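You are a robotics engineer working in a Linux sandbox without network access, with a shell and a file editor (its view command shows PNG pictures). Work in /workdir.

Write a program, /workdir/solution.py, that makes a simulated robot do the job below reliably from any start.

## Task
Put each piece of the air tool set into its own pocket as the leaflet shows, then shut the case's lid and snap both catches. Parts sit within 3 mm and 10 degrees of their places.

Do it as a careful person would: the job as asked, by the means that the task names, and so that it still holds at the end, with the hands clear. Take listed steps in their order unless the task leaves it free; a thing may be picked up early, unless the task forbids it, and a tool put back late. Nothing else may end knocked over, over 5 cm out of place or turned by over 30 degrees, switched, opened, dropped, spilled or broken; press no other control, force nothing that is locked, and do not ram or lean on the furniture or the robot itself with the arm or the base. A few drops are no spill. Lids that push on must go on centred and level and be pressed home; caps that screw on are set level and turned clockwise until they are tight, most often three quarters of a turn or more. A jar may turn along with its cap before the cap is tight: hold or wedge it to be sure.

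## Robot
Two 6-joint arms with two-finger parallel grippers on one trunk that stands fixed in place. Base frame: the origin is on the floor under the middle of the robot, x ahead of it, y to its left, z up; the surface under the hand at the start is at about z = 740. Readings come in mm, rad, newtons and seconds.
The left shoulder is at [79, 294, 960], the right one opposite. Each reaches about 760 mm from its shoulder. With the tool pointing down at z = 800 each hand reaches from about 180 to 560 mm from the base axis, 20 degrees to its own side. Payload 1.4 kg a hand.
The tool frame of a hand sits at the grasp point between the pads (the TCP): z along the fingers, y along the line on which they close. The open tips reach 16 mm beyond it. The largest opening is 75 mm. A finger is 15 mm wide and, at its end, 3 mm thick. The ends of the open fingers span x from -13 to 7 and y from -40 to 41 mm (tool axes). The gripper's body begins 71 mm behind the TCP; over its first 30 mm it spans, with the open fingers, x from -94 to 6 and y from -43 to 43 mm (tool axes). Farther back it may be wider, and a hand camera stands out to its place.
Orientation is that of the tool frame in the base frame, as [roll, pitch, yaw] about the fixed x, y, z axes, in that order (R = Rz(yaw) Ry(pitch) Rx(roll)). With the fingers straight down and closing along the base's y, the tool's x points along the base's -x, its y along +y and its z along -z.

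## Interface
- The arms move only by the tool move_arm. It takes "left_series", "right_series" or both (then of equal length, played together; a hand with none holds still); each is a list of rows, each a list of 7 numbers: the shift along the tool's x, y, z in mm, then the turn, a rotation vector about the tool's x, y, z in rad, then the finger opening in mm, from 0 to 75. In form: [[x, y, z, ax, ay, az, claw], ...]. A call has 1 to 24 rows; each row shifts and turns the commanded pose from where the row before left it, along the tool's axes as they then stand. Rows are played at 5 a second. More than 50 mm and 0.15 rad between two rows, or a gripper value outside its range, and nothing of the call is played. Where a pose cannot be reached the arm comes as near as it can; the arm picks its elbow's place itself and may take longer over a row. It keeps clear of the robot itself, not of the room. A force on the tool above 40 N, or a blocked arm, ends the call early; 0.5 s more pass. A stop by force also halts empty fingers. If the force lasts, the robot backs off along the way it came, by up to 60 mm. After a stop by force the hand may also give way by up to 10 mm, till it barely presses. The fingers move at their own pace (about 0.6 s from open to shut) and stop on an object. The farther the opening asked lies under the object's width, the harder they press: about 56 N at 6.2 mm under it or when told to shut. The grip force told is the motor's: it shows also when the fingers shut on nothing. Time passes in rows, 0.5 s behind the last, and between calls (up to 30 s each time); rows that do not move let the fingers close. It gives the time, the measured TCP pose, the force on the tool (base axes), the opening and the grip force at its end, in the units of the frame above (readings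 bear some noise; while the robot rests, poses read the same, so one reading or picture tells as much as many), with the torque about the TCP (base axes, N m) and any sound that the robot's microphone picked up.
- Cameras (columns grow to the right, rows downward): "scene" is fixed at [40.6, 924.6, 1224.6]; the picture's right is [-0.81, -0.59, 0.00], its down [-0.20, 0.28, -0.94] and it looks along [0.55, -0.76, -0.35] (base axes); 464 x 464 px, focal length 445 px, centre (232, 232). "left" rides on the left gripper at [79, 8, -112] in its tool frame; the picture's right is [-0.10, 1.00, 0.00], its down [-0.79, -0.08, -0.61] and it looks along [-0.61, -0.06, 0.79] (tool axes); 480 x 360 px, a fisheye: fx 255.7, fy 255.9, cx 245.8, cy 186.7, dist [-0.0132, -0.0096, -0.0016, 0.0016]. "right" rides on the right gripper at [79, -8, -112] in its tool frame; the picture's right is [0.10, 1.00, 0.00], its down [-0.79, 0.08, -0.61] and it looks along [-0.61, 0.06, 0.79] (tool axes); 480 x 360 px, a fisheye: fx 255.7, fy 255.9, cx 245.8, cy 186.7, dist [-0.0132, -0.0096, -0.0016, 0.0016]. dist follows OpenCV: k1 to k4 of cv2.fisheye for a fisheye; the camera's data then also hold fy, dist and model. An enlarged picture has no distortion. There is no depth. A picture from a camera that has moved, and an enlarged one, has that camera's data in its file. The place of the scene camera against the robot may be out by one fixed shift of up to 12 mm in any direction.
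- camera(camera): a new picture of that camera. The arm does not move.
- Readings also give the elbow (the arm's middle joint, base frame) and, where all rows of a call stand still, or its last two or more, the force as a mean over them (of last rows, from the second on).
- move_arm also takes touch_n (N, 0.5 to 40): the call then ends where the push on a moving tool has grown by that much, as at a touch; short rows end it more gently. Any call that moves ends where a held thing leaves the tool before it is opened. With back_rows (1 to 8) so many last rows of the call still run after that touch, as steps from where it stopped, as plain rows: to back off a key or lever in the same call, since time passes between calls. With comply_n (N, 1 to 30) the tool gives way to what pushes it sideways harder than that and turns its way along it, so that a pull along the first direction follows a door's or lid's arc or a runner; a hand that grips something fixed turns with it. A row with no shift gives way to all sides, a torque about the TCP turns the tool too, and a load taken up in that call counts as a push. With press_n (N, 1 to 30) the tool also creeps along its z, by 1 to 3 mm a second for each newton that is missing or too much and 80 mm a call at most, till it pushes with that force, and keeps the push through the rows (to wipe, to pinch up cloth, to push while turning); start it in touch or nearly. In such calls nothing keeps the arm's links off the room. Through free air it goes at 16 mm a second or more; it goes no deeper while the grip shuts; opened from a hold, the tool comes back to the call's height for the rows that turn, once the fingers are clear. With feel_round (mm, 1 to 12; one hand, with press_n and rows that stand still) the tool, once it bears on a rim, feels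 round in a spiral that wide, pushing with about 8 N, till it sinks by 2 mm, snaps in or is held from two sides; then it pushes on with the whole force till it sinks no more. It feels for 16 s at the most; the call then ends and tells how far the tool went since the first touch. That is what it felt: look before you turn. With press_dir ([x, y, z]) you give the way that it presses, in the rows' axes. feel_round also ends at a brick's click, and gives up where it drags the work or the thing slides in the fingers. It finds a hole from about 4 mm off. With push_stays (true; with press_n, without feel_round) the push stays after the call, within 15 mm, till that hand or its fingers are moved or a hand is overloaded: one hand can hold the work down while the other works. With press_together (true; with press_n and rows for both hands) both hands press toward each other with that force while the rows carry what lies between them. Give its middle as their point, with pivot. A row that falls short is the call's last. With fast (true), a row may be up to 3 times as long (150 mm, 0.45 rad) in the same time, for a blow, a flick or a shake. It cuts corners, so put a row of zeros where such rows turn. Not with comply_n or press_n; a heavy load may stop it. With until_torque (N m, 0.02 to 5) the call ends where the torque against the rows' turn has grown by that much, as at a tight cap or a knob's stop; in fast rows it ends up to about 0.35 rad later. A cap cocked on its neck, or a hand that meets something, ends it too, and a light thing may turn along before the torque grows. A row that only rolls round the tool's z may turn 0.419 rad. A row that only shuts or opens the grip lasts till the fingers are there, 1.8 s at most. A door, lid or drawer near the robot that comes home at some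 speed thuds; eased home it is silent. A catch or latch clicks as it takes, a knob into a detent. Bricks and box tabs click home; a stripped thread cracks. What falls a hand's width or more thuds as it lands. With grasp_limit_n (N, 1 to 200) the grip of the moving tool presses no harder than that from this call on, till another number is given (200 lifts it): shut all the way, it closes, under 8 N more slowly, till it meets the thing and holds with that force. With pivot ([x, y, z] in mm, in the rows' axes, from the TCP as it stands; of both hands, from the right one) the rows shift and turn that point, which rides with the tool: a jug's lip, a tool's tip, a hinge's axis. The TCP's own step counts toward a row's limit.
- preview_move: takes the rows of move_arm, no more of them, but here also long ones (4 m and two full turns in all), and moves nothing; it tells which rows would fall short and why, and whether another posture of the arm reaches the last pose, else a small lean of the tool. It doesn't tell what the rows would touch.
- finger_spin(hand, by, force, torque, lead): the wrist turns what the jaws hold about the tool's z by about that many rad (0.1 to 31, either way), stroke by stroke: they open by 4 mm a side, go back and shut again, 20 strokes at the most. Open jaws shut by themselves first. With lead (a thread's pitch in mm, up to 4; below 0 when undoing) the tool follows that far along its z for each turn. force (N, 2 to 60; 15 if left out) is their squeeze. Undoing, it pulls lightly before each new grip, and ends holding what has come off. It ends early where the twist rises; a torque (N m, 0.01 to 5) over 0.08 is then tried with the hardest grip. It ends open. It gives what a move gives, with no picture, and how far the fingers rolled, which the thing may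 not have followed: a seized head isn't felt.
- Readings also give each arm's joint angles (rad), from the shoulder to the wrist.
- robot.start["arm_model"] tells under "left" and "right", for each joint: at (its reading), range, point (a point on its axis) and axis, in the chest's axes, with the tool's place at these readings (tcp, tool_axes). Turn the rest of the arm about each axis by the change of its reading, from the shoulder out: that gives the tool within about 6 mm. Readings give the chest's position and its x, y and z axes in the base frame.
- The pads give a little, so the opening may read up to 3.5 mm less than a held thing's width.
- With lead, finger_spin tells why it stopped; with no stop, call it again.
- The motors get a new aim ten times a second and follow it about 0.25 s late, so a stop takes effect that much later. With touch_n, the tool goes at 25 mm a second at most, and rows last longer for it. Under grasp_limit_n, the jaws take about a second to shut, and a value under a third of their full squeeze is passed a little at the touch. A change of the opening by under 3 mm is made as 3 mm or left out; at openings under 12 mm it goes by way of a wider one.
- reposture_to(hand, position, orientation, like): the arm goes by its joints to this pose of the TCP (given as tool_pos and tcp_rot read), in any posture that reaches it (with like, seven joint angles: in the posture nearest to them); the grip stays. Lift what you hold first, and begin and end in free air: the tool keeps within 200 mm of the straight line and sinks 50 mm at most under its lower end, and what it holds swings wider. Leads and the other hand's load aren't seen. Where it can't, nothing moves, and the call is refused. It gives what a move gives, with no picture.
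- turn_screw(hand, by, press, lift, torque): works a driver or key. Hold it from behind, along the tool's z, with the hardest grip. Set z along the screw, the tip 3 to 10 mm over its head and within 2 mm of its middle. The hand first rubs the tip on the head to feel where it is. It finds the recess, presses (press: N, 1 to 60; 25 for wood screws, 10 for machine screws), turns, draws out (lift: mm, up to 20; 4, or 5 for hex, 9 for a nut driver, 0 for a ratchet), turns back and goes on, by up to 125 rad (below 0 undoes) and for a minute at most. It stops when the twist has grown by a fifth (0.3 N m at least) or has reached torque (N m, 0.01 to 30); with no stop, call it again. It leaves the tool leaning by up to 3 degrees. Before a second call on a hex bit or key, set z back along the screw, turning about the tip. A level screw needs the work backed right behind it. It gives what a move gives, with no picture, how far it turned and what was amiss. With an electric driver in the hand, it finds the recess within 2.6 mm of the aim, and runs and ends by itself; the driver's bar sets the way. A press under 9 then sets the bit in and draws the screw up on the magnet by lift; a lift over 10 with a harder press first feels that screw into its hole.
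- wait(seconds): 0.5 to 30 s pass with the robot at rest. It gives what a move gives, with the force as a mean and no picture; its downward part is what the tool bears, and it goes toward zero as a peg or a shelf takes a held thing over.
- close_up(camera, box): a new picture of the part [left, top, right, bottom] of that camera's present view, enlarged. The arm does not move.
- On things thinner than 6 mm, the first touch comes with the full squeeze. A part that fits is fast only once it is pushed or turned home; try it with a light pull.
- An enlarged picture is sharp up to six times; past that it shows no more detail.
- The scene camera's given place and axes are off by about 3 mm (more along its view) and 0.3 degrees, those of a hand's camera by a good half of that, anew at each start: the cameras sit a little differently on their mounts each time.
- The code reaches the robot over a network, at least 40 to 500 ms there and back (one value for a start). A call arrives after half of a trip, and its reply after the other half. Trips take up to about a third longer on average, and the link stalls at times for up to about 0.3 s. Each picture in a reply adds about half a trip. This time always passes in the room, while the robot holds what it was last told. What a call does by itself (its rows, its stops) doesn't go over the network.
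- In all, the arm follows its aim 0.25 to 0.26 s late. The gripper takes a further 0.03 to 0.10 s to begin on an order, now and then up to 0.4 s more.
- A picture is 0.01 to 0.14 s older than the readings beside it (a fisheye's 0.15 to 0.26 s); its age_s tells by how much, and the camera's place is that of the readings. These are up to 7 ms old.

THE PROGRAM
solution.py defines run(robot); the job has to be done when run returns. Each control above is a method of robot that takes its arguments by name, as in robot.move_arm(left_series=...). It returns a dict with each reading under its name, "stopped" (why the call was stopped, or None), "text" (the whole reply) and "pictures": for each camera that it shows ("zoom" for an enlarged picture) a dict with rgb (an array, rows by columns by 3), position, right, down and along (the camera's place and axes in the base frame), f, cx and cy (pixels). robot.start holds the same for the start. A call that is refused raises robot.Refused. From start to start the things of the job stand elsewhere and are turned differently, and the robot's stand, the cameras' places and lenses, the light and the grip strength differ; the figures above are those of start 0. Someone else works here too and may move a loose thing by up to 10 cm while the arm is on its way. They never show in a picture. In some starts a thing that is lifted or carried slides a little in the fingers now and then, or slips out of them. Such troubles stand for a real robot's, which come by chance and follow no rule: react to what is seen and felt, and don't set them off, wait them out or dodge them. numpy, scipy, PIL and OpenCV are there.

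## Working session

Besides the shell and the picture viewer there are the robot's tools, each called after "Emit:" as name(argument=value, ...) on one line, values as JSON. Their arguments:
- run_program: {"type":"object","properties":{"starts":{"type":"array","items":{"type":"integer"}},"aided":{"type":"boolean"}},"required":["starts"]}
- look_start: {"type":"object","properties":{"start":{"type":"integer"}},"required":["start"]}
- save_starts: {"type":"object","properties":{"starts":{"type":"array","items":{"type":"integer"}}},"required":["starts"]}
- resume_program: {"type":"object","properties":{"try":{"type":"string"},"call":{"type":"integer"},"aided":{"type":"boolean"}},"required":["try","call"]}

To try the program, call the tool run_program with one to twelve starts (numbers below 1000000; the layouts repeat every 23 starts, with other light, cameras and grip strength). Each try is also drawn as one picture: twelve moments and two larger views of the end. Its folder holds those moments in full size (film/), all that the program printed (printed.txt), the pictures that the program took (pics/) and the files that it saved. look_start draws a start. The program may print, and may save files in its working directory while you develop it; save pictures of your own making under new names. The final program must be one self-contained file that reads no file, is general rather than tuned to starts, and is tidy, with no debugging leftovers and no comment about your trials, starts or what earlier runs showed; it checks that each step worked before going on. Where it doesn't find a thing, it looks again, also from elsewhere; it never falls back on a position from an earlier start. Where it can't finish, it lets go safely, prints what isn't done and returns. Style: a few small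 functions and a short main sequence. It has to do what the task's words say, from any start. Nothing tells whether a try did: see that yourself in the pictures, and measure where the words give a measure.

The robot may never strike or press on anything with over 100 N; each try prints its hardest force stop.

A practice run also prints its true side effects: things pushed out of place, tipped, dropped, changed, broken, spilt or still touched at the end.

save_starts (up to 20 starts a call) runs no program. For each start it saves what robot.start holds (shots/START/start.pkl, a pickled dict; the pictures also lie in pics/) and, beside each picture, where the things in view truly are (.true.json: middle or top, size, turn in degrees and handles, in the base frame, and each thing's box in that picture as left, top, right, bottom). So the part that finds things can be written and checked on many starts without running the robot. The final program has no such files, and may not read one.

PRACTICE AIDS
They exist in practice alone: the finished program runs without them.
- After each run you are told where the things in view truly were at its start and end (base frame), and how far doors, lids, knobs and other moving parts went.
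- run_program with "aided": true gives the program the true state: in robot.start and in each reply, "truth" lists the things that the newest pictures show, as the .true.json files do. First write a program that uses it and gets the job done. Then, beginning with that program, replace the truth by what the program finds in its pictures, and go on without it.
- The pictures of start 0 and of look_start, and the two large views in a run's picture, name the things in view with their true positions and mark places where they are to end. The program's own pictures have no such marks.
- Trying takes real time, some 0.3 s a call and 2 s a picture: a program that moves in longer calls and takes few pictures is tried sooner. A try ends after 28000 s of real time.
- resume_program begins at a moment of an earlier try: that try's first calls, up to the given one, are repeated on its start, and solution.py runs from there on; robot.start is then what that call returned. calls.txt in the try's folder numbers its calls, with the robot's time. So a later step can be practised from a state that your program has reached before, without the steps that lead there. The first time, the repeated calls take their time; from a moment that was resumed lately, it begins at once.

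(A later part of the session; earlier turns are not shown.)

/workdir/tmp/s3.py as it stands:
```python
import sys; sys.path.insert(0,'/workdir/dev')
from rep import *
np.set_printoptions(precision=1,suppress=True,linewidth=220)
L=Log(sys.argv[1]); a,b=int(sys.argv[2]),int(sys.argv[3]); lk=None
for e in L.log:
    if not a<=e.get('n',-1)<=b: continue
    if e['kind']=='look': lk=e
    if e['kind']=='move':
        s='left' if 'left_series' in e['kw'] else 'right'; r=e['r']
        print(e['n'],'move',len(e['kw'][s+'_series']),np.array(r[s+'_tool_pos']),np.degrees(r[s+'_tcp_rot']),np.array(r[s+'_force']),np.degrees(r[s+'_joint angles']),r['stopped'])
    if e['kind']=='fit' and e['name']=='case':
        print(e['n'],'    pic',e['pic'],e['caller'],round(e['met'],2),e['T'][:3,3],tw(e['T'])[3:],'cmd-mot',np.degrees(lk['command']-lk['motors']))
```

View /workdir/tmp/a.png

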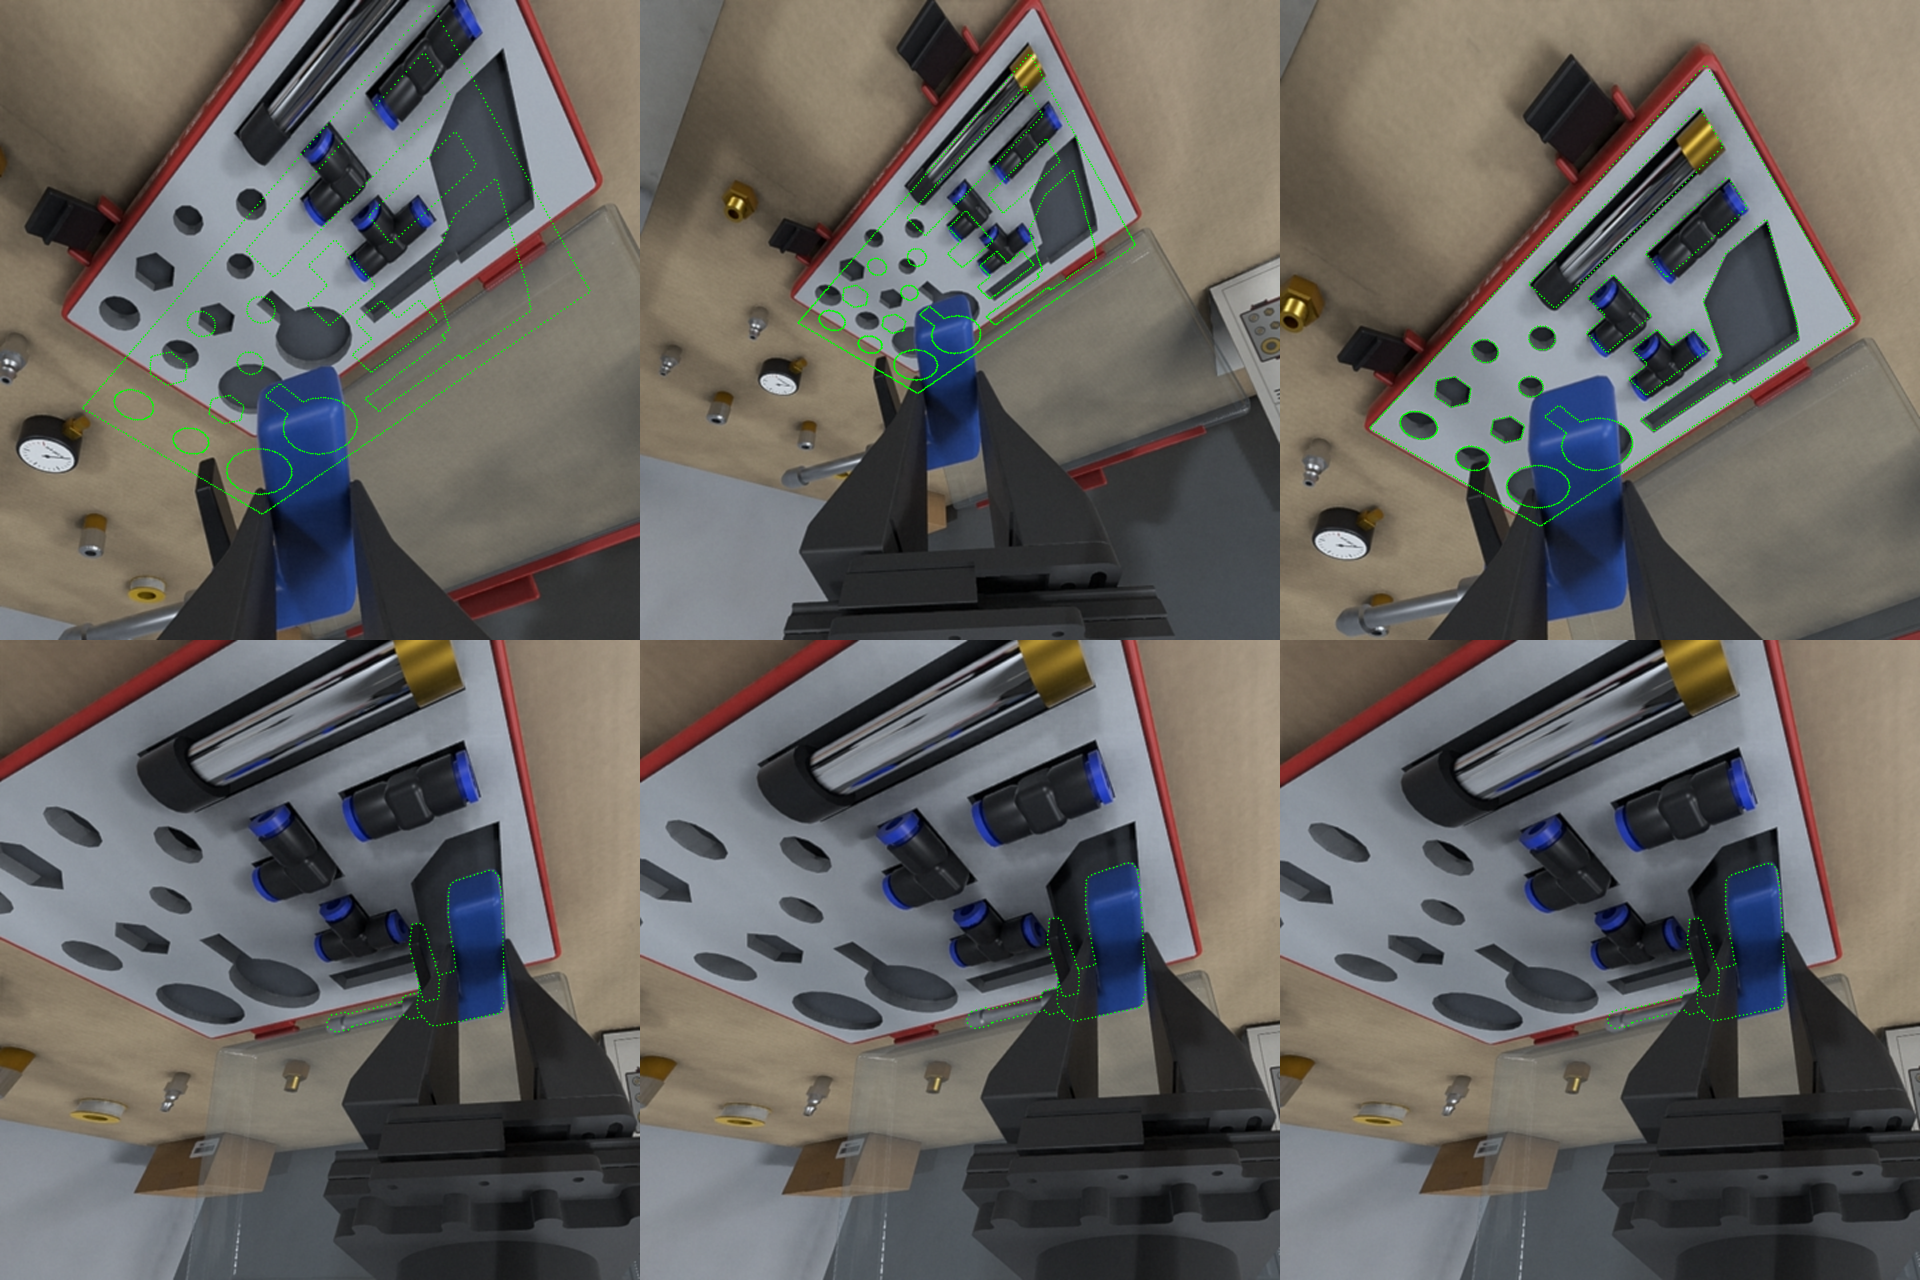

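```bash
cd /workdir && X="reply: None" W=140 ./n 055_start31 146 240; X="reply: None" W=140 ./n 055_start44 378 480
```

```text
[147] again pic 67 blow gun (array([0.3, 2.7, 0. ]), 1)
[147] PICK blow gun left [555. 283.4 751. ] z0 -0.17 yaw -76 pitch -28 tilt 0 w 21.70 t 304.20
[153] load pic 69 met 0.88 n 1 gap 22.10 grip [ 1.9 0.9 -0.7 -0.1 1.5 -0.4]
[153] INSERT yaw -15 pitch -30 q [0.34, 0.59, 1.95, 0.09, 1.61, 0.07] z -8.56
[155] load pic 70 met 0.76 n 2 gap 22.10 grip [ 1.9 0.9 -0.7 -0.1 1.5 -0.4]
[155] case met 0.96 miss [-4.9 2.6 18.5 -0.2 1. -0.4] z 9.89 znom 11.59 mid [25.9 66.1 21.4] TRUE [32. 64. 19.] yaw -1 tilt 1 case [452.0, 5
[157] case met 0.94 miss [ 4.2 -2.2 9.5 -0.5 -0.9 0.1] z 0.98 znom 2.74 mid [34.7 61.1 11.6] TRUE [40. 59. 10.] yaw 0 tilt 3 case [452.0, 50
[159] load pic 72 met 0.84 n 12 gap 22.10 grip [ 3.4 1.3 -3. -1.1 1.9 -2. ]
[159] case met 0.96 miss [-0.6 1.6 19.1 0.2 0.6 1.9] z 10.55 znom 11.40 mid [30.1 63.9 21.8] TRUE [38. 60. 19.] yaw 0 tilt 2 case [451.0, 50
[161] case met 0.94 miss [ 3.9 -1.9 10.6 -0.6 -1. -0.1] z 2.05 znom 3.04 mid [34.3 61.6 12.6] TRUE [42. 58. 10.] yaw -3 tilt 4 case [451.0, 
[163] load pic 74 met 0.77 n 2 gap 21.90 grip [ 2.8 1.1 -2.1 -1.1 1.9 -2. ]
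[163] case met 0.96 miss [ 1.3 -0.7 19.6 -0.3 0.3 -0.1] z 11.02 znom 12.38 mid [31.9 62.6 22.1] TRUE [38. 59. 20.] yaw -3 tilt 3 case [451.0
[165] case met 0.93 miss [ 3.6 -0.5 9.8 -0.4 -1.1 -0. ] z 1.20 znom 2.61 mid [34. 62.9 11.7] TRUE [41. 60. 9.] yaw -3 tilt 4 case [451.0, 50
[167] load pic 76 met 0.81 n 2 gap 21.90 grip [ 2.3 1. -1.4 -1.1 1.9 -2. ]
[167] case met 0.96 miss [-0.4 0.9 16.9 0.1 0.4 -0. ] z 8.38 znom 10.09 mid [30.3 64.2 19.6] TRUE [36. 61. 17.] yaw -3 tilt 3 case [451.0, 5
[169] case met 0.92 miss [-2.2 1.6 11.4 -0.1 -0.3 -0. ] z 2.81 znom 4.54 mid [28.3 64.9 13.7] TRUE [34. 62. 11.] yaw -3 tilt 1 case [451.0, 
[171] load pic 78 met 0.71 n 2 gap 21.90 grip [ 1.8 0.6 0.1 -1.6 2.9 -1.5]
[171] case met 0.96 miss [-5.9 2.8 19.5 1.2 1.8 -0.2] z 10.96 znom 14.86 mid [25. 65.9 22.8] TRUE [30. 64. 22.] yaw -3 tilt 1 case [451.0, 5
[173] case met 0.94 miss [-1.9 -0.1 9.3 -0.3 0. 0.2] z 0.75 znom 4.73 mid [28.7 63.2 11.8] TRUE [32. 61. 11.] yaw -3 tilt 1 case [452.0, 50
[175] load pic 80 met 0.71 n 2 gap 21.90 grip [ 1.5 0.5 0.5 -1.6 2.9 -1.5]
[175] case met 0.96 miss [-4.6 0.7 18.4 0.1 1.3 0.2] z 9.86 znom 14.05 mid [26.3 63.9 21.4] TRUE [29. 62. 21.] yaw -3 tilt 1 case [452.0, 50
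[177] case met 0.92 miss [-1.5 1.5 9.3 0.1 0.2 -0. ] z 0.76 znom 4.95 mid [29.1 64.8 11.9] TRUE [32. 63. 11.] yaw -3 tilt 0 case [452.0, 50
[179] load pic 82 met 0.71 n 2 gap 21.90 grip [ 1.2 0.4 0.9 -1.6 2.9 -1.5]
[179] case met 0.95 miss [-4.6 2.5 18.4 0.4 1.4 -0. ] z 9.81 znom 14.22 mid [26.2 65.7 21.5] TRUE [29. 64. 21.] yaw -3 tilt 1 case [452.0, 5
[181] case met 0.94 miss [-2.5 2.3 9.6 -0. -0.2 0.1] z 1.03 znom 5.44 mid [28. 65.5 11.9] TRUE [31. 64. 11.] yaw -3 tilt 0 case [452.0, 50
[183] load pic 84 met 0.66 n 2 gap 21.90 grip [ 0.8 0.3 1.5 -1.6 2.9 -1.5]
[183] case met 0.94 miss [-6.5 3.6 18.8 0.3 0.9 0. ] z 10.21 znom 14.94 mid [24.3 66.7 21.6] TRUE [26. 65. 21.] yaw -3 tilt 1 case [452.0, 5
[185] case met 0.92 miss [-2.4 -0.4 8.9 0.1 0.3 -0.1] z 0.30 znom 5.02 mid [28.3 62.9 11.4] TRUE [30. 62. 11.] yaw -3 tilt 0 case [452.0, 50
[187] load pic 86 met 0.66 n 2 gap 21.90 grip [ 0.7 0.2 1.7 -1.6 2.9 -1.5]
[187] case met 0.95 miss [-4.9 0.4 18.8 0.4 1.3 -0.1] z 10.27 znom 15.09 mid [26. 63.6 21.9] TRUE [28. 62. 22.] yaw -3 tilt 1 case [452.0, 5
[189] case met 0.93 miss [-2.2 1.5 8.7 -0. 0.5 -0.1] z 0.10 znom 4.92 mid [28.5 64.8 11.3] TRUE [30. 63. 11.] yaw -3 tilt 1 case [452.0, 50
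[191] load pic 88 met 0.69 n 2 gap 21.90 grip [ 0.7 0.2 1.7 -1.6 2.9 -1.5]
[191] case met 0.95 miss [-7.2 3.2 17.5 0.3 1.7 -0.1] z 8.95 znom 13.82 mid [23.8 66.4 20.7] TRUE [25. 65. 21.] yaw -3 tilt 2 case [452.0, 5
[193] case met 0.92 miss [-2.2 -0.7 8.6 -0.1 0.4 -0.2] z 0.04 znom 4.90 mid [28.5 62.6 11.2] TRUE [30. 61. 11.] yaw -3 tilt 1 case [452.0, 5
[195] load pic 90 met 0.68 n 2 gap 21.90 grip [ 0.7 0.2 1.8 -1.6 2.9 -1.5]
[195] case met 0.95 miss [-7.1 0. 17.1 0.3 1.8 -0.2] z 8.54 znom 13.42 mid [23.8 63.3 20.3] TRUE [25. 62. 20.] yaw -3 tilt 2 case [452.0, 50
[197] case met 0.92 miss [-0.4 1. 8.5 0.1 0.5 -0.1] z -0.03 znom 4.83 mid [30.3 64.3 11.2] TRUE [32. 63. 11.] yaw -3 tilt 1 case [452.0, 50
[199] load pic 92 met 0.74 n 2 gap 21.90 grip [ 0.7 0.2 1.7 -1.6 2.9 -1.5]
[199] case met 0.96 miss [-2.5 1.8 19.1 0.4 1.7 -0.2] z 10.52 znom 15.39 mid [28.4 65.1 22.3] TRUE [30. 64. 22.] yaw -3 tilt 1 case [452.0, 
[201] case met 0.92 miss [-2.2 2. 8.4 0. 0.8 0.3] z -0.13 znom 4.73 mid [28.6 65.1 11.2] TRUE [30. 64. 11.] yaw -3 tilt 1 case [452.0, 50
[203] load pic 94 met 0.68 n 2 gap 21.90 grip [ 0.7 0.2 1.7 -1.6 2.9 -1.5]
[203] case met 0.95 miss [-6.8 3.5 17. 0.5 2.3 0.3] z 8.40 znom 13.23 mid [24.3 66.5 20.4] TRUE [26. 65. 21.] yaw -3 tilt 2 case [452.0, 50
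[205] case met 0.93 miss [-0.5 -1.4 8. 0.2 0.5 -0.1] z -0.52 znom 4.29 mid [30.2 61.9 10.7] TRUE [32. 60. 11.] yaw -3 tilt 0 case [452.0, 50
[207] load pic 96 met 0.73 n 2 gap 21.90 grip [ 0.9 0.3 1.4 -1.6 2.9 -1.5]
[207] case met 0.95 miss [-4.8 0.2 17.7 0.6 2. -0.1] z 9.14 znom 13.79 mid [26.2 63.3 21.1] TRUE [28. 62. 21.] yaw -3 tilt 1 case [452.0, 50
[209] case met 0.95 miss [ 5.9 -0.8 8.8 -0.1 -0.5 0.1] z 0.23 znom 4.87 mid [36.4 62.4 11. ] TRUE [39. 61. 11.] yaw -3 tilt 1 case [452.0, 5
[210] >> Setback: the blow gun does not go into its pocket.
[213] RELOCATE pic 98 left met 1.00 [459.9 44.5] 0.09
[213] SET DOWN [535.2 373.9] 30.00 tilt 0
[215] load pic 99 met 0.65 n 2 gap 21.90 grip [ 0.8 0.3 1.5 -1.6 2.9 -1.5]
[220] again pic 100 blow gun (array([-3.4, -1.1, 0. ]), -2)
[220] PICK blow gun left [509.6 358.9 751. ] z0 -0.05 yaw 13 pitch -15 tilt 1 w 21.70 t 431.90
[227] load pic 102 met 0.91 n 1 gap 22.20 grip [ 0.4 -0.2 1.7 0. 0.6 0.1]
[227] INSERT yaw -14 pitch -16 q [0.33, 0.74, 1.61, 0.52, 1.59, 0.08] z -9.00
[229] load pic 103 met 0.73 n 2 gap 22.20 grip [ 0.4 -0.2 1.7 0. 0.6 0.1]
[229] case met 0.99 miss [-0.1 -1.4 23.9 -0.4 0.1 -0.2] z 14.90 znom 17.47 mid [30.5 62. 25.9] TRUE [34. 62. 25.] yaw 0 tilt 0 case [452.0, 
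[231] case met 0.96 miss [-1.6 -0.1 2.2 -0. 0.2 -0.1] z -6.76 znom -4.18 mid [29. 63.2 4.3] TRUE [32. 63. 4.] yaw 0 tilt 0 case [452.0, 50.
[233] case met 0.97 miss [-1.1 -0.4 0.5 -0.1 -0.1 -0.1] z -8.47 znom -5.89 mid [29.5 62.9 2.5] TRUE [33. 63. 2.] yaw 0 tilt 0 case [452.0, 5
[237] SEATED pic 106 blow gun met 0.88 [-0.2 -0.4 0.2] mid [30.6 63.2 2. ] TRUE [33. 63. 2.] yaw 0 tilt 0 case [452.0, 50.
[240] again pic 107 steel nipple (array([-0.8, -0.7, 0. ]), 0)
[240] PICK steel nipple right [ 530. -339.8 760.5] z0 -0.00 yaw 3 pitch -15 tilt 0 w 16.40 t 471.00
[379] again pic 142 hex reducer (array([ 0.7, -1. , 0. ]), 0)
[379] PICK hex reducer right [ 619.2 -267.6 755. ] z0 -0.00 yaw 65 pitch -44 tilt 0 w 20.60 t 787.30
[385] load pic 144 met 0.80 n 1 gap 19.90 grip [-5. -0.1 0.7 -0.9 2.4 -1. ]
[385] INSERT yaw -1 pitch -46 q [0.41, 0.45, 2.43, -0.5, 1.87, 0.3] z -3.34
[387] load pic 145 met 0.76 n 2 gap 19.90 grip [-5. -0.1 0.7 -0.9 2.4 -1. ]
[387] case met 0.80 miss [ 8.8 22. 39.9 5.3 -1.3 -0.4] z 36.57 znom 35.27 mid [-36.4 -68.9 51.5] TRUE [-37. -67. 52.] yaw 59 tilt 7 case [50
[390] case met 0.48 miss [ 7.7 36.3 40.9 11.1 -3.2 -0.3] z 37.52 znom 35.95 mid [-26.1 -61.1 52.2] TRUE [-24. -60. 53.] yaw 57 tilt 12 case 
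[392] load pic 147 met 0.77 n 2 gap 19.90 grip [-5.5 -0.1 1.6 -0.9 2.4 -1. ]
[392] case met 0.86 miss [ 6.2 32.7 45.9 8.6 -1.8 -1. ] z 42.52 znom 41.20 mid [-29.3 -61.5 57.4] TRUE [-31. -60. 58.] yaw 58 tilt 10 case [
[395] case met 0.49 miss [ 4.8 36.8 40.5 10.9 -2.4 0.5] z 37.20 znom 35.73 mid [-27. -58.5 51.9] TRUE [-26. -58. 53.] yaw 58 tilt 12 case [5
[397] load pic 149 met 0.72 n 2 gap 19.90 grip [-6. -0. 2.5 -0.9 2.4 -1. ]
[397] case met 0.85 miss [ 7.6 33.3 43.9 8.1 -1.3 -0.3] z 40.59 znom 39.45 mid [-27.9 -62.5 55.5] TRUE [-32. -61. 56.] yaw 59 tilt 9 case [5
[400] case met 0.47 miss [ 4.3 33.3 40.4 10.6 -2.7 -0.3] z 37.06 znom 35.68 mid [-30.2 -59.7 51.8] TRUE [-30. -59. 53.] yaw 57 tilt 12 case 
[402] load pic 151 met 0.73 n 2 gap 19.90 grip [-6.5 0. 3.4 -0.9 2.4 -1. ]
[402] case met 0.89 miss [ 2.9 30. 44.6 7.9 -0.9 -0.7] z 41.23 znom 40.26 mid [-33. -60.2 56.1] TRUE [-37. -58. 57.] yaw 58 tilt 9 case [500
[405] case met 0.49 miss [-0.7 31.3 41.2 11.5 -2.4 0.7] z 37.84 znom 36.47 mid [-34.6 -56.6 52.5] TRUE [-32. -56. 53.] yaw 58 tilt 12 case [
[407] load pic 153 met 0.75 n 2 gap 19.90 grip [-7. 0.1 4.3 -0.9 2.4 -1. ]
[407] case met 0.90 miss [ 1.6 30.5 44.6 8.6 -1.6 -0.2] z 41.21 znom 40.26 mid [-33.4 -58.8 56.1] TRUE [-39. -58. 58.] yaw 59 tilt 10 case [
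[410] case met 0.49 miss [ 2.3 32.5 40.2 11.7 -1.8 0.4] z 36.83 znom 35.55 mid [-32.1 -58.7 51.5] TRUE [-33. -57. 53.] yaw 57 tilt 12 case [
[412] load pic 155 met 0.76 n 2 gap 19.90 grip [-7.5 0.2 5.3 -0.9 2.4 -1. ]
[412] case met 0.88 miss [ 2.4 29.8 43.9 8.7 -0.7 -0.6] z 40.52 znom 39.73 mid [-33.6 -60. 55.4] TRUE [-40. -59. 56.] yaw 58 tilt 10 case [5
[415] case met 0.48 miss [ 4.1 32.9 39.7 11.5 -2.7 -0.1] z 36.32 znom 35.07 mid [-30.9 -59.9 51. ] TRUE [-35. -59. 53.] yaw 57 tilt 12 case 
[417] load pic 157 met 0.78 n 2 gap 19.90 grip [-8. 0.2 6.2 -0.9 2.4 -1. ]
[417] case met 0.89 miss [ 2.2 29.2 44.6 8.7 -1.2 -0.8] z 41.29 znom 40.60 mid [-34.2 -60. 56.1] TRUE [-41. -59. 57.] yaw 58 tilt 10 case [5
[420] case met 0.78 miss [ 3.8 34.1 40.4 10.5 -1.7 -1.5] z 37.02 znom 36.05 mid [-29.7 -59. 51.8] TRUE [-37. -58. 53.] yaw 57 tilt 12 case [
[422] load pic 159 met 0.79 n 2 gap 19.90 grip [-8.5 0.3 7.1 -0.9 2.4 -1. ]
[422] case met 0.89 miss [ 1.5 28.3 45.6 8.3 -1.2 -1. ] z 42.27 znom 41.77 mid [-35.3 -59.8 57.1] TRUE [-43. -59. 58.] yaw 58 tilt 9 case [5
[425] case met 0.48 miss [ 0.7 29.9 39.3 10.8 -2.5 0.8] z 35.93 znom 34.93 mid [-35. -58.4 50.7] TRUE [-41. -58. 53.] yaw 58 tilt 11 case [5
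[427] load pic 161 met 0.75 n 2 gap 19.90 grip [-9. 0.4 8. -0.9 2.4 -1. ]
[427] case met 0.87 miss [ 0. 26.3 46.4 8.2 -1. -0.1] z 43.01 znom 42.66 mid [-37.7 -59.6 57.9] TRUE [-47. -59. 59.] yaw 59 tilt 9 case [500
[430] case met 0.50 miss [-2.6 26.7 40.3 11.2 -1.9 0.3] z 37.00 znom 36.06 mid [-39.4 -57.3 51.7] TRUE [-42. -57. 53.] yaw 58 tilt 11 case [
[432] load pic 163 met 0.75 n 2 gap 19.90 grip [-9.5 0.4 8.9 -0.9 2.4 -1. ]
[432] case met 0.88 miss [-1.2 26. 46.9 8.3 -1. -0.6] z 43.57 znom 43.34 mid [-38.5 -58.7 58.4] TRUE [-49. -58. 60.] yaw 58 tilt 9 case [500
[435] case met 0.46 miss [-2.7 26.6 39.7 11.1 -2.3 0.7] z 36.37 znom 35.48 mid [-39.6 -57.2 51.1] TRUE [-45. -57. 53.] yaw 58 tilt 12 case [
[437] load pic 165 met 0.79 n 2 gap 19.90 grip [-10. 0.5 9.9 -0.9 2.4 -1. ]
[437] case met 0.82 miss [-0.2 23.1 45.5 8.5 -1.3 -0.6] z 42.17 znom 42.00 mid [-40.7 -61. 57. ] TRUE [-52. -60. 59.] yaw 58 tilt 9 case [50
[440] case met 0.47 miss [ 2.9 27.3 38.8 10.8 -2.4 0.5] z 35.42 znom 34.67 mid [-36.2 -61.6 50.2] TRUE [-45. -61. 53.] yaw 58 tilt 11 case [
[442] load pic 167 met 0.68 n 2 gap 19.90 grip [-10.5 0.6 10.8 -0.9 2.4 -1. ]
[442] case met 0.82 miss [ 2.4 23.8 44.8 8. -1. -0.6] z 41.49 znom 41.58 mid [-38.7 -62.8 56.4] TRUE [-51. -62. 58.] yaw 58 tilt 9 case [500
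[445] case met 0.40 miss [-1.2 20.1 39.9 9.9 -2.1 -2.4] z 36.56 znom 36.14 mid [-44.2 -61.5 51.4] TRUE [-47. -61. 53.] yaw 57 tilt 11 case [
[447] load pic 169 met 0.79 n 2 gap 19.90 grip [-11. 0.6 11.7 -0.9 2.4 -1. ]
[447] case met 0.83 miss [ 0.4 21.4 44.5 8.1 -1.3 -1.6] z 41.15 znom 41.33 mid [-41.8 -62.2 56. ] TRUE [-55. -61. 58.] yaw 57 tilt 9 case [5
[450] case met 0.77 miss [ 1.3 25.6 39.9 10.5 -1.6 -0.3] z 36.52 znom 36.10 mid [-38.3 -61.2 51.3] TRUE [-51. -61. 53.] yaw 58 tilt 11 case 
[452] load pic 171 met 0.73 n 2 gap 19.90 grip [-11.5 0.7 12.6 -0.9 2.4 -1. ]
[452] case met 0.79 miss [ 0.6 19.8 45.3 8.5 -1.1 0. ] z 42.00 znom 42.22 mid [-43.1 -63.3 56.9] TRUE [-57. -63. 59.] yaw 59 tilt 9 case [50
[455] case met 0.76 miss [ 1.6 26.6 39.7 10.2 -1.8 -0.7] z 36.32 znom 36.03 mid [-37.2 -60.9 51.1] TRUE [-51. -60. 53.] yaw 58 tilt 11 case 
[456] >> Setback: the hex reducer does not go into its pocket.
[459] RELOCATE pic 173 right met 0.89 [504.8 -95.7] 0.62
[459] SET DOWN [ 528.4 -360. ] -60.00 tilt 0
[461] load pic 174 met 0.84 n 3 gap 19.70 grip [-3.1 -0.3 0.7 -1. 3.5 -1. ]
[466] RELOCATE pic 175 right met 0.90 [504.9 -95.3] 0.60
[468] TAB pic 176 right [ 1.2 -0.3 -0.3] met 0.95
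[470] DRAWN 0 of 0 [504.9 -95.3] true None
[470] SWING right 0 108.00 gap 50.00
[476] again pic 177 hex reducer (array([-2.9, -3.2, 0. ]), 0)
[476] PICK hex reducer right [ 525.5 -363.2 755. ] z0 0.00 yaw 0 pitch -15 tilt 0 w 20.60 t 998.90
```

```bash
cd /workdir && X="reply: None" W=140 ./n 055_start36 120 290;  X="reply: None" W=200 ./n 055_start29 230 330
```

```text
[124] load pic 58 met 0.95 n 1 gap 47.00 grip [-0.7 0.2 -2. -0.2 0.7 -0.4]
[124] INSERT yaw -1 pitch -38 q [0.51, 1.04, 1.15, 0.36, 1.87, 0.41] z -4.16
[126] load pic 59 met 0.92 n 2 gap 47.00 grip [-0.7 0.2 -2. -0.2 0.7 -0.4]
[126] case met 0.92 miss [-0.6 0.9 20.2 -0.1 0.4 0.2] z 16.00 znom 16.99 mid [17.5 42.1 24.3] TRUE [21. 42. 24.] yaw 0 tilt 0 case [552.0, 0
[128] case met 0.87 miss [ 0.8 0.1 -0.2 -0.2 -0.3 -0. ] z -4.35 znom -3.36 mid [18.9 41.4 3.9] TRUE [22. 41. 4.] yaw 0 tilt 0 case [552.0, 0
[132] SEATED pic 61 tee connector met 0.94 [ 1.9 0.2 -0.1] mid [18.1 41.2 3.1] TRUE [22. 41. 3.] yaw 0 tilt 0 case [552.0, 0.0
[136] again pic 62 tire chuck (array([5.4, 2.8, 0. ]), 0)
[136] PICK tire chuck right [444.9 259.4 749.1] z0 0.10 yaw 51 pitch -50 tilt 0 w 12 t 325.90
[144] load pic 64 met 0.94 n 1 gap 11.10 grip [ 3.2 -0.1 -0.2 -0.1 1.2 -0.1]
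[144] INSERT yaw 90 pitch -51 q [0.54, 0.99, 1.34, 0.24, 0.84, -0.81] z -6.00
[146] load pic 65 met 0.92 n 2 gap 11.10 grip [ 3.2 -0.1 -0.2 -0.1 1.2 -0.1]
[146] case met 0.67 miss [-3.4 -4.3 13.3 -1. 1.1 -0.1] z 7.35 znom 8.04 mid [-64.8 68.5 16.3] TRUE [-62. 65. 16.] yaw 0 tilt 6 case [552.0, 
[148] case met 0.71 miss [ 0.7 -1.3 3.9 -0.1 -0.3 -0.1] z -2.14 znom -1.44 mid [-60.9 71.5 6.9] TRUE [-58. 68. 7.] yaw 0 tilt 7 case [552.0,
[150] case met 0.72 miss [ 1.1 -0.9 3.2 -0. -0.4 -0.2] z -2.76 znom -2.06 mid [-60.5 71.8 6.2] TRUE [-58. 69. 7.] yaw -1 tilt 7 case [552.0,
[152] load pic 68 met 0.94 n 2 gap 11.10 grip [ 2.4 -0.1 -0.3 -0.1 3.7 -0.1]
[152] case met 0.71 miss [-1.8 -3.1 15.4 -3.2 0.6 -0.1] z 9.40 znom 9.84 mid [-63.3 70.1 18.4] TRUE [-61. 67. 19.] yaw 0 tilt 7 case [552.0,
[154] case met 0.78 miss [ 0.3 -0.4 4.4 -0.2 -0.4 0. ] z -1.57 znom -1.08 mid [-61.3 72.3 7.4] TRUE [-58. 69. 8.] yaw 0 tilt 7 case [552.0, 
[156] case met 0.76 miss [ 0.6 -0.1 3.2 0. -0.3 0.1] z -2.78 znom -2.28 mid [-61. 72.6 6.2] TRUE [-58. 69. 6.] yaw 0 tilt 8 case [552.0, 
[158] load pic 71 met 0.96 n 2 gap 11.10 grip [ 2. -0. 0.3 -0.1 7. -0. ]
[158] case met 0.79 miss [-1. -1.8 15.8 -3.7 0.4 -0.1] z 9.76 znom 10.85 mid [-62.5 71.4 18.7] TRUE [-60. 68. 20.] yaw 0 tilt 7 case [552.0,
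[160] case met 0.78 miss [-0.2 -0.9 4. -0. -0.5 0.2] z -2.05 znom -0.88 mid [-61.9 71.8 7. ] TRUE [-59. 69. 8.] yaw 0 tilt 8 case [552.0, 
[162] case met 0.77 miss [-0.2 -0.8 3.7 0. -0.5 0.2] z -2.25 znom -1.08 mid [-61.8 71.9 6.7] TRUE [-59. 69. 8.] yaw 0 tilt 8 case [552.0, 
[164] load pic 74 met 0.94 n 2 gap 11.10 grip [ 0.7 -0. -0.3 -0. 7.6 -0. ]
[164] case met 0.80 miss [-3.8 -2.8 15.3 -1.3 1. -0. ] z 9.30 znom 9.07 mid [-65.2 70.1 18.3] TRUE [-62. 67. 18.] yaw 0 tilt 7 case [552.0, 
[166] case met 0.74 miss [-0.5 -1.1 5.6 -0.4 -0.4 -0.1] z -0.38 znom -0.59 mid [-62.1 71.7 8.6] TRUE [-59. 68. 8.] yaw 0 tilt 8 case [552.0,
[168] load pic 76 met 0.93 n 2 gap 11.10 grip [ 0.8 -0. -0.5 -0. 7.6 -0. ]
[168] case met 0.79 miss [-2.8 -3. 15.4 -0.8 0.5 -0.2] z 9.37 znom 9.12 mid [-64.3 69.9 18.4] TRUE [-62. 67. 18.] yaw 0 tilt 7 case [552.0, 
[170] case met 0.70 miss [ 2.3 0.9 6.3 -0.2 -0.4 0. ] z 0.33 znom 0.10 mid [-59.3 73.7 9.3] TRUE [-56. 70. 9.] yaw 0 tilt 8 case [552.0, 
[172] load pic 78 met 1.00 n 2 gap 11.10 grip [ 0.7 -0. -0.3 -0. 7.6 -0. ]
[172] case met 0.81 miss [-1. -0.8 14.8 -0.7 0.6 -0.1] z 8.76 znom 8.54 mid [-62.5 72. 17.8] TRUE [-60. 69. 17.] yaw 0 tilt 7 case [552.0, 
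[174] case met 0.70 miss [-3.7 -2. 5.1 -0.6 0.8 -0.2] z -0.92 znom -1.14 mid [-65.2 70.8 8.1] TRUE [-62. 68. 8.] yaw 0 tilt 6 case [552.0, 
[176] load pic 80 met 0.93 n 2 gap 11.10 grip [ 1. -0.1 -0.9 -0. 7.6 -0. ]
[176] case met 0.78 miss [-6.1 -4.4 15.7 -1.1 1.6 -0.1] z 9.71 znom 9.42 mid [-67.4 68.5 18.7] TRUE [-65. 66. 18.] yaw 0 tilt 6 case [552.0,
[178] case met 0.76 miss [ 1.1 1.6 6.7 -0.1 -0.2 0.1] z 0.67 znom 0.41 mid [-60.5 74.3 9.7] TRUE [-58. 72. 9.] yaw 0 tilt 7 case [552.0, 
[180] load pic 82 met 1.00 n 2 gap 11.10 grip [ 0.8 -0. -0.5 -0. 7.6 -0. ]
[180] case met 0.76 miss [-3.1 -0.4 13.3 -0.7 1.1 0. ] z 7.29 znom 7.05 mid [-64.5 72.4 16.3] TRUE [-62. 69. 16.] yaw 0 tilt 6 case [552.0, 
[182] case met 0.71 miss [-3.9 -0.6 5.8 -0.4 0.5 0.2] z -0.24 znom -0.47 mid [-65.4 72.1 8.8] TRUE [-63. 69. 8.] yaw 0 tilt 7 case [552.0, 
[184] load pic 84 met 0.96 n 2 gap 11.10 grip [ 0.8 -0. -0.6 -0. 7.6 -0. ]
[184] case met 0.73 miss [-6.5 -2.7 14.5 -0.9 1.3 0. ] z 8.55 znom 8.29 mid [-67.9 70.1 17.5] TRUE [-65. 67. 17.] yaw 0 tilt 6 case [552.0, 
[186] case met 0.73 miss [ 2.5 2.7 7.4 0.2 -0.5 -0. ] z 1.43 znom 1.20 mid [-59.1 75.4 10.4] TRUE [-56. 72. 10.] yaw 0 tilt 8 case [552.0, 
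[188] load pic 86 met 1.00 n 2 gap 11.10 grip [ 0.4 0. 0.3 -0. 7.6 -0. ]
[188] case met 0.79 miss [-0.9 1.9 15. -0.4 0.8 -0. ] z 9.00 znom 8.84 mid [-62.3 74.7 18. ] TRUE [-60. 71. 17.] yaw 0 tilt 7 case [552.0, 
[190] case met 0.70 miss [-2.3 -1.2 6.5 -0.1 -0.2 -0. ] z 0.50 znom 0.35 mid [-63.9 71.5 9.5] TRUE [-61. 67. 9.] yaw 0 tilt 7 case [552.0, 
[192] load pic 88 met 0.98 n 2 gap 11.10 grip [ 0.2 0. 0.6 -0. 7.6 -0. ]
[192] case met 0.77 miss [-4.1 -2.1 16. -0.4 0.3 0.2] z 9.98 znom 9.85 mid [-65.6 70.6 19. ] TRUE [-63. 66. 18.] yaw 0 tilt 7 case [552.0, 
[194] case met 0.71 miss [ 4.1 1.2 7.1 0.1 -0.6 0.1] z 1.10 znom 0.98 mid [-57.5 73.9 10.1] TRUE [-55. 69. 10.] yaw 0 tilt 8 case [552.0, 
[196] load pic 90 met 0.98 n 2 gap 11.10 grip [-0.1 0.1 1.3 -0. 7.6 -0. ]
[196] case met 0.83 miss [ 0.9 0.1 16. -0.3 0.3 0.1] z 9.97 znom 9.91 mid [-60.6 72.9 19. ] TRUE [-58. 68. 19.] yaw 0 tilt 7 case [552.0, 
[198] case met 0.73 miss [-3.3 -2.5 5.3 -0.5 0.3 -0.7] z -0.71 znom -0.76 mid [-64.8 70.3 8.3] TRUE [-62. 66. 8.] yaw -1 tilt 7 case [552.0,
[200] load pic 92 met 0.96 n 2 gap 11.10 grip [ 0.1 0. 0.8 -0. 7.6 -0. ]
[200] case met 0.80 miss [-3.9 -2.9 17. -0.6 0.7 -0.6] z 10.99 znom 10.89 mid [-65.3 69.9 20. ] TRUE [-63. 65. 20.] yaw -1 tilt 7 case [552.
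[202] case met 0.70 miss [ 1.3 -1.1 6.1 -0.2 -0.3 0.3] z 0.14 znom 0.04 mid [-60.3 71.7 9.1] TRUE [-57. 67. 9.] yaw 0 tilt 8 case [552.0, 
[204] load pic 94 met 0.98 n 2 gap 11.10 grip [ 0. 0.1 0.9 -0. 7.6 -0. ]
[204] case met 0.82 miss [-0.9 -2.4 15.5 -0.6 0.5 0.3] z 9.54 znom 9.45 mid [-62.4 70.4 18.5] TRUE [-60. 66. 18.] yaw 0 tilt 7 case [552.0, 
[206] case met 0.74 miss [ 0.1 0.2 5.6 -0.4 0. -0.1] z -0.39 znom -0.49 mid [-61.5 73. 8.6] TRUE [-59. 68. 8.] yaw 0 tilt 7 case [552.0, 
[207] >> Setback: the tire chuck does not go into its pocket.
[210] RELOCATE pic 96 right met 1.00 [555.3 1.3] 0.06
[210] SET DOWN [ 537.6 -424. ] -0.00 tilt 90
[212] load pic 97 met 1.00 n 2 gap 11.10 grip [ 0.2 0. 0.7 -0. 7.6 -0. ]
[217] again pic 98 tire chuck (array([1.5, 2.6, 0. ]), 0)
[217] PICK tire chuck right [ 539.1 -412.4 794.2] z0 54.37 yaw 90 pitch 1 tilt 91 w 12 t 482.40
[226] load pic 100 met 0.93 n 1 gap 13.20 grip [-0.9 -0.2 -2.9 0.7 -0. 0. ]
[226] SET DOWN [ 533.1 -415. ] -90.59 tilt 30
[228] load pic 101 met 0.94 n 2 gap 13.20 grip [-0.9 -0.2 -2.9 0.7 -0. 0. ]
[233] again pic 102 tire chuck (array([-2.2, -0.3, 0. ]), 3)
[233] PICK tire chuck right [ 535.4 -415.3 749.1] z0 0.10 yaw 2 pitch -37 tilt 0 w 12 t 522.90
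[239] load pic 104 met 0.93 n 1 gap 11.10 grip [ 2.3 -0.1 -0.8 0. 0.7 0.1]
[239] INSERT yaw 90 pitch -38 q [0.6, 1.07, 1.07, 0.6, 1.04, -0.86] z -5.71
[241] load pic 105 met 0.95 n 2 gap 11.10 grip [ 2.3 -0.1 -0.8 0. 0.7 0.1]
[241] case met 0.77 miss [-0.1 -2.3 19.7 -0.8 -0.3 -0.2] z 13.95 znom 14.13 mid [-61.7 70.5 22.9] TRUE [-58. 67. 24.] yaw 0 tilt 11 case [55
[243] case met 0.70 miss [ 0.2 -0.2 3.6 -0.3 -0.2 0.4] z -2.16 znom -1.97 mid [-61.4 72.6 6.8] TRUE [-58. 70. 8.] yaw 0 tilt 11 case [552.0,
[245] case met 0.73 miss [ 0.4 0.1 2.6 -0.2 -0.2 0.3] z -3.14 znom -2.95 mid [-61.2 72.8 5.9] TRUE [-58. 70. 7.] yaw 0 tilt 11 case [552.0,
[247] load pic 108 met 0.88 n 2 gap 11.10 grip [ 1.7 -0.1 -0.9 0. 2.4 0.1]
[247] case met 0.71 miss [-1.4 -1.5 12.8 -2.4 0.6 0.2] z 7.04 znom 7.11 mid [-62.9 71.6 16. ] TRUE [-60. 68. 17.] yaw 0 tilt 10 case [552.0,
[249] case met 0.73 miss [ 0.3 0.1 4.1 -0.3 -0.1 -0.1] z -1.60 znom -1.49 mid [-61.3 72.8 7.4] TRUE [-59. 70. 8.] yaw 0 tilt 10 case [552.0,
[251] case met 0.72 miss [ 0.6 0.4 2.4 -0.2 -0.2 -0.1] z -3.34 znom -3.23 mid [-61. 73.1 5.7] TRUE [-58. 70. 6.] yaw 0 tilt 11 case [552.0,
[253] case met 0.72 miss [ 0.8 0.5 2.4 -0.1 -0.1 -0.2] z -3.30 znom -3.19 mid [-60.8 73.2 5.7] TRUE [-58. 70. 6.] yaw 0 tilt 11 case [552.0,
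[255] load pic 112 met 0.85 n 2 gap 11.10 grip [ 1.2 -0.2 -0.8 0.1 4.5 0.2]
[255] case met 0.71 miss [-1.3 -1.2 12.8 -3. 0.9 -0.3] z 7.04 znom 7.14 mid [-62.8 72. 16. ] TRUE [-60. 69. 17.] yaw 0 tilt 10 case [552.0,
[257] case met 0.71 miss [ 0.6 -0.3 2.7 -0.2 -0. -0.2] z -3.03 znom -2.87 mid [-60.9 72.4 6. ] TRUE [-58. 69. 7.] yaw 0 tilt 10 case [552.0,
[259] case met 0.69 miss [ 0.9 -0.2 2.4 -0.1 -0.1 -0.2] z -3.29 znom -3.12 mid [-60.7 72.5 5.7] TRUE [-58. 69. 6.] yaw 0 tilt 10 case [552.0
[261] load pic 115 met 0.83 n 2 gap 11.10 grip [ 0.8 -0.2 -0.1 0. 7.6 0.1]
[261] case met 0.71 miss [-1.7 -2.4 11.4 -3.9 1.1 -0.1] z 5.70 znom 6.50 mid [-63.1 70.9 14.7] TRUE [-60. 67. 16.] yaw 0 tilt 9 case [552.0,
[263] case met 0.68 miss [-0.3 0.2 4. -0.2 -0.1 0.1] z -1.70 znom -0.78 mid [-61.9 73. 7.3] TRUE [-59. 69. 9.] yaw 0 tilt 10 case [552.0,
[265] case met 0.67 miss [ 0.3 0.8 1.9 0.1 -0.1 0.1] z -3.80 znom -2.88 mid [-61.3 73.5 5.2] TRUE [-59. 70. 7.] yaw 0 tilt 10 case [552.0,
[267] case met 0.66 miss [ 0.4 0.8 1.8 0.1 -0.1 0.1] z -3.93 znom -3.01 mid [-61.2 73.5 5.1] TRUE [-59. 70. 6.] yaw 0 tilt 10 case [552.0,
[271] NOT SEATED pic 119 tire chuck met 0.56 [-0. 0.6 -0.4] mid [-61.5 72.7 3. ] TRUE [-58. 70. 6.] yaw 0 tilt 9 case [552.0, 
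[279] JUDGE pic 122 tire chuck [493.7 74. 772. ] True [(1.39, 2), (1.37, 2), (1.34, 2)] loose [(array([494.2, 71.7, 769.5]), 2)] TRUE [494.0
[281] again pic 123 tire chuck (array([1.3, 4.2, 0. ]), -1)
[281] PICK tire chuck left [495.5 76. 769.5] z0 20.54 yaw -91 pitch -12 tilt 4 w 12 t 625.10
[287] >> Setback: the jaws missed the tire chuck.
[290] RELOCATE pic 125 left met 0.96 [555. 1.2] -0.08
[231] again pic 103 steel nipple (array([-0.2, 0.9, 0. ]), -1)
[231] PICK steel nipple right [ 512.8 -125.5 760.5] z0 0.00 yaw -73 pitch 14 tilt 1 w 16.40 t 531.70
[240] load pic 105 met 0.75 n 10 gap 15.60 grip [ 0.5 -0.1 -5.7 0.4 -3.2 -2.7]
[240] INSERT yaw -63 pitch -18 q [0.65, 0.86, 1.49, 0.73, 1.26, 1.75] z -4.39
[242] load pic 106 met 0.63 n 2 gap 15.60 grip [ 0.5 -0.1 -5.7 0.4 -3.2 -2.7]
[242] case met 0.92 miss [ 1.2 -3.1 17.8 -0.5 -0.1 -0.5] z 13.41 znom 9.61 mid [-42.4 -4.7 33.9] TRUE [-42. -2. 39.] yaw 57 tilt 4 case [402.0,
[244] case met 0.84 miss [ 1.4 -1.4 -1. -0.4 -0.3 -0.2] z -5.35 znom -9.15 mid [-42.3 -3.1 15.2] TRUE [-41. 0. 20.] yaw 57 tilt 4 case [402.0,
[252] NOT SEATED pic 108 steel nipple met 0.35 [-0.5 -1.1 -0. ] mid [-43.6 -1.8 10.5] TRUE [-39. -21. 8.] yaw 96 tilt 90 case [402.0
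[259] JUDGE pic 111 steel nipple [360.1 43.1 772. ] True [(0.96, 91), (0.89, 91), (0.62, 38)] loose [(array([360.6, 24.1, 772.7]), 91)] TRUE [363.0, 29.0, 772.0] 90
[261] again pic 112 steel nipple (array([-9.1, 8.8, 0. ]), 1)
[261] PICK steel nipple left [347.1 37. 772.7] z0 33.95 yaw -60 pitch -48 tilt 93 w 16.40 t 630.50
[269] >> Setback: the jaws missed the steel nipple.
[272] RELOCATE pic 114 left met 0.96 [404.3 45.7] 0.22
[276] again pic 115 steel nipple False
[284] JUDGE pic 118 steel nipple [347.1 37. 772. ] True [(1.01, 91), (0.66, 111), (0.66, 35)] loose [(array([361.7, 16.5, 772.2]), 91)] TRUE [341.0, 17.0, 774.0] 0
[286] again pic 119 steel nipple (array([11.5, 4.9, 0. ]), 1)
[286] PICK steel nipple left [360.3 33.9 772.2] z0 30.70 yaw -86 pitch -33 tilt 86 w 16.40 t 733.30
[292] >> Setback: the jaws missed the steel nipple.
[295] RELOCATE pic 121 left met 0.99 [403.8 45.2] 0.21
[297] again pic 122 steel nipple (array([-1.6, 6.3, 0. ]), -1)
[297] PICK steel nipple left [358.7 40.2 772.2] z0 31.83 yaw -81 pitch -34 tilt 89 w 16.40 t 765.70
[303] >> Setback: the jaws missed the steel nipple.
[306] RELOCATE pic 124 left met 0.99 [404. 44.8] 0.25
[310] again pic 125 steel nipple False
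[318] JUDGE pic 128 steel nipple [358.7 40.2 772. ] False [(0.86, 99), (0.75, 134), (0.74, 135)] loose [] TRUE [357.0, 14.0, 772.0] 90
[320] SUSPECTS pic 129 steel nipple [358.7 40.2 772. ] [(1.06, 34), (1.06, 33), (1.06, 123)] [array([384.4, -18. , 783.3]), array([339.1, 85.2, 775.2]), array([341.6, -17.3, 783.3])]
[327] JUDGE pic 132 steel nipple [384.4 -18. 783.3] False [(0.81, 100), (0.8, 94), (0.72, 98)] loose [] TRUE [380.0, 17.0, 774.0] 0
```

```bash
cd /workdir && export OMP_NUM_THREADS=1 OPENBLAS_NUM_THREADS=1; W=170 ./n 055_start44 340 390; ./py tmp/s3.py 055_start29 229 246; cat tmp/v.py; ./py tmp/v.py 055_start44:140,141,142,145,146 055_start29:104,105,106,107,112
```

```text
[343] SEATED pic 133 hex reducer met 1.00 [-0.3 0.6 0.4] mid [-11.7 -71.8 8. ] TRUE [ -8. -71. 8.] yaw 121 tilt 0 case [500.0
[346] RELOCATE pic 134 left met 0.96 [504.4 -96.3] 0.71
[348] TAB pic 135 left [-2.2 2.2 -3.5] met 0.90
[351] DRAWN 0 of 0 [504.4 -96.3] true [500.0, -101.0, 752.0]
[351] SWING left 108.00 15 gap 50.00
[352] reply: stopped in row 12 (left hand): the held thing left the tool; the commanded pose is now the measured one ['stopped in row 12 (left hand): the held thing left 
[352] >> Setback: an arm was stopped: stopped in row 12 (left hand): the held thing left the tool; the commanded pose is now the measured one.
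[356] RELOCATE pic 136 left met 0.97 [504.5 -96.5] 0.99
[358] RELOCATE pic 137 left met 0.97 [504.4 -96.4] 0.97
[360] TAB pic 138 left [-2.4 2.5 -3.8] met 0.88
[364] DRAWN 0 of 0 [504.4 -96.4] true [501.0, -100.0, 752.0]
[364] SWING left 108.00 15 gap 49.80
[369] again pic 140 hex reducer False
[369] DRAWN 0 of 0 [504.4 -96.4] true None
[369] SWING left 15 108.00 gap 49.80
[376] RELOCATE pic 141 left met 0.97 [504. -96.5] 0.70
[379] again pic 142 hex reducer (array([ 0.7, -1. , 0. ]), 0)
[379] PICK hex reducer right [ 619.2 -267.6 755. ] z0 -0.00 yaw 65 pitch -44 tilt 0 w 20.60 t 787.30
[385] load pic 144 met 0.80 n 1 gap 19.90 grip [-5. -0.1 0.7 -0.9 2.4 -1. ]
[385] INSERT yaw -1 pitch -46 q [0.41, 0.45, 2.43, -0.5, 1.87, 0.3] z -3.34
[386] reply: None ['heard: thud']
[387] load pic 145 met 0.76 n 2 gap 19.90 grip [-5. -0.1 0.7 -0.9 2.4 -1. ]
[387] case met 0.80 miss [ 8.8 22. 39.9 5.3 -1.3 -0.4] z 36.57 znom 35.27 mid [-36.4 -68.9 51.5] TRUE [-37. -67. 52.] yaw 59 tilt 7 case [500.0,
[390] case met 0.48 miss [ 7.7 36.3 40.9 11.1 -3.2 -0.3] z 37.52 znom 35.95 mid [-26.1 -61.1 52.2] TRUE [-24. -60. 53.] yaw 57 tilt 12 case [500.0
229 move 24 [ 509.7 -129.5  905.8] [178.6 -10.9 108.1] [-12.9  -1.9  -2.7] [11.8 51.7  0.  49.6 78.5 79.  83.9] None
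230 move 5 [ 513.2 -121.3  823.1] [-178.8  -13.6  107.9] [-6.  -0.6  0.4] [11.9 59.6  0.  54.5 68.6 76.6 83.6] None
232 move 4 [ 516.8 -120.   815.4] [-179.   -12.7  106.4] [ 0.6 -0.9  0.2] [12.2 59.9  0.  55.4 66.6 77.4 85.5] None
234 move 24 [ 514.7 -121.7  765.5] [-178.8  -12.   108.6] [-3.9 -1.2  1.1] [12.4 64.6  0.  57.8 60.1 78.2 83.4] None
235 move 6 [ 514.1 -121.5  757.8] [-178.5  -12.1  108.6] [-5.1 -1.4  1.3] [12.4 65.6  0.  57.7 59.6 78.2 83.4] None
236 move 13 [ 518.9 -119.8  758.1] [-179.3  -12.2  109.1] [-0.3 -0.8  1.2] [12.4 66.3  0.  56.1 59.8 78.  83. ] None
237 move 13 [ 515.2 -121.1  756.4] [-178.7  -12.2  109. ] [-7.  -1.8  0.1] [12.4 66.   0.  57.2 59.5 78.  83. ] None
238 move 3 [ 515.4 -120.9  756.5] [-178.8  -12.3  109.3] [ 1.8 -0.2  0.8] [12.3 66.2  0.  56.8 59.7 77.9 82.6] None
239 move 7 [ 516.2 -121.6  771.9] [-178.7  -12.3  108.9] [ 1.1 -0.1 -1.5] [12.3 64.7  0.  56.  62.  77.9 83. ] None
241 move 15 [361.8  47.2 799.9] [-178.9  -16.2  116.5] [ 3.9  2.6 -1.8] [ 38.   46.7   0.   85.4  45.7  73.9 101.7] None
242     pic 106 sight_case 0.92 [402.9  46.2 762.9] [ 0.2 -0.1  0.5] cmd-mot [ 0.2 -0.6  0.1  0.  -0.5 -0.4]
243 move 14 [361.5  49.1 780.6] [-179.1  -16.3  116.9] [-1.2 -2.4  2.6] [ 38.2  49.1   0.   86.   42.6  73.8 101.5] None
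244     pic 107 sight_case 0.84 [402.6  46.5 763.1] [ 0.2 -0.1  0.4] cmd-mot [ 0.2  0.9  0.4 -0.5 -0.6 -0.5]
245 move 5 [361.6  49.1 780.9] [-179.   -16.4  116.8] [2.6 0.7 0. ] [ 38.2  49.    0.   86.   42.6  73.7 101.6] None
246 move 3 [361.4  49.1 781. ] [-179.   -16.4  116.7] [-0.3 -0.6 -0.8] [ 38.2  49.1   0.   86.   42.7  73.7 101.6] None
from rep import *
# v.py run:pic,pic run:pic ...
ims=[]
for a in sys.argv[1:]:
    r,p=a.split(':'); L=Log(r)
    for i in p.split(','): ims.append(cv2.resize(L.view(int(i)).picture['rgb'],(340,340)))
montage(ims,min(4,len(ims)))
(1020, 1360, 3)
```

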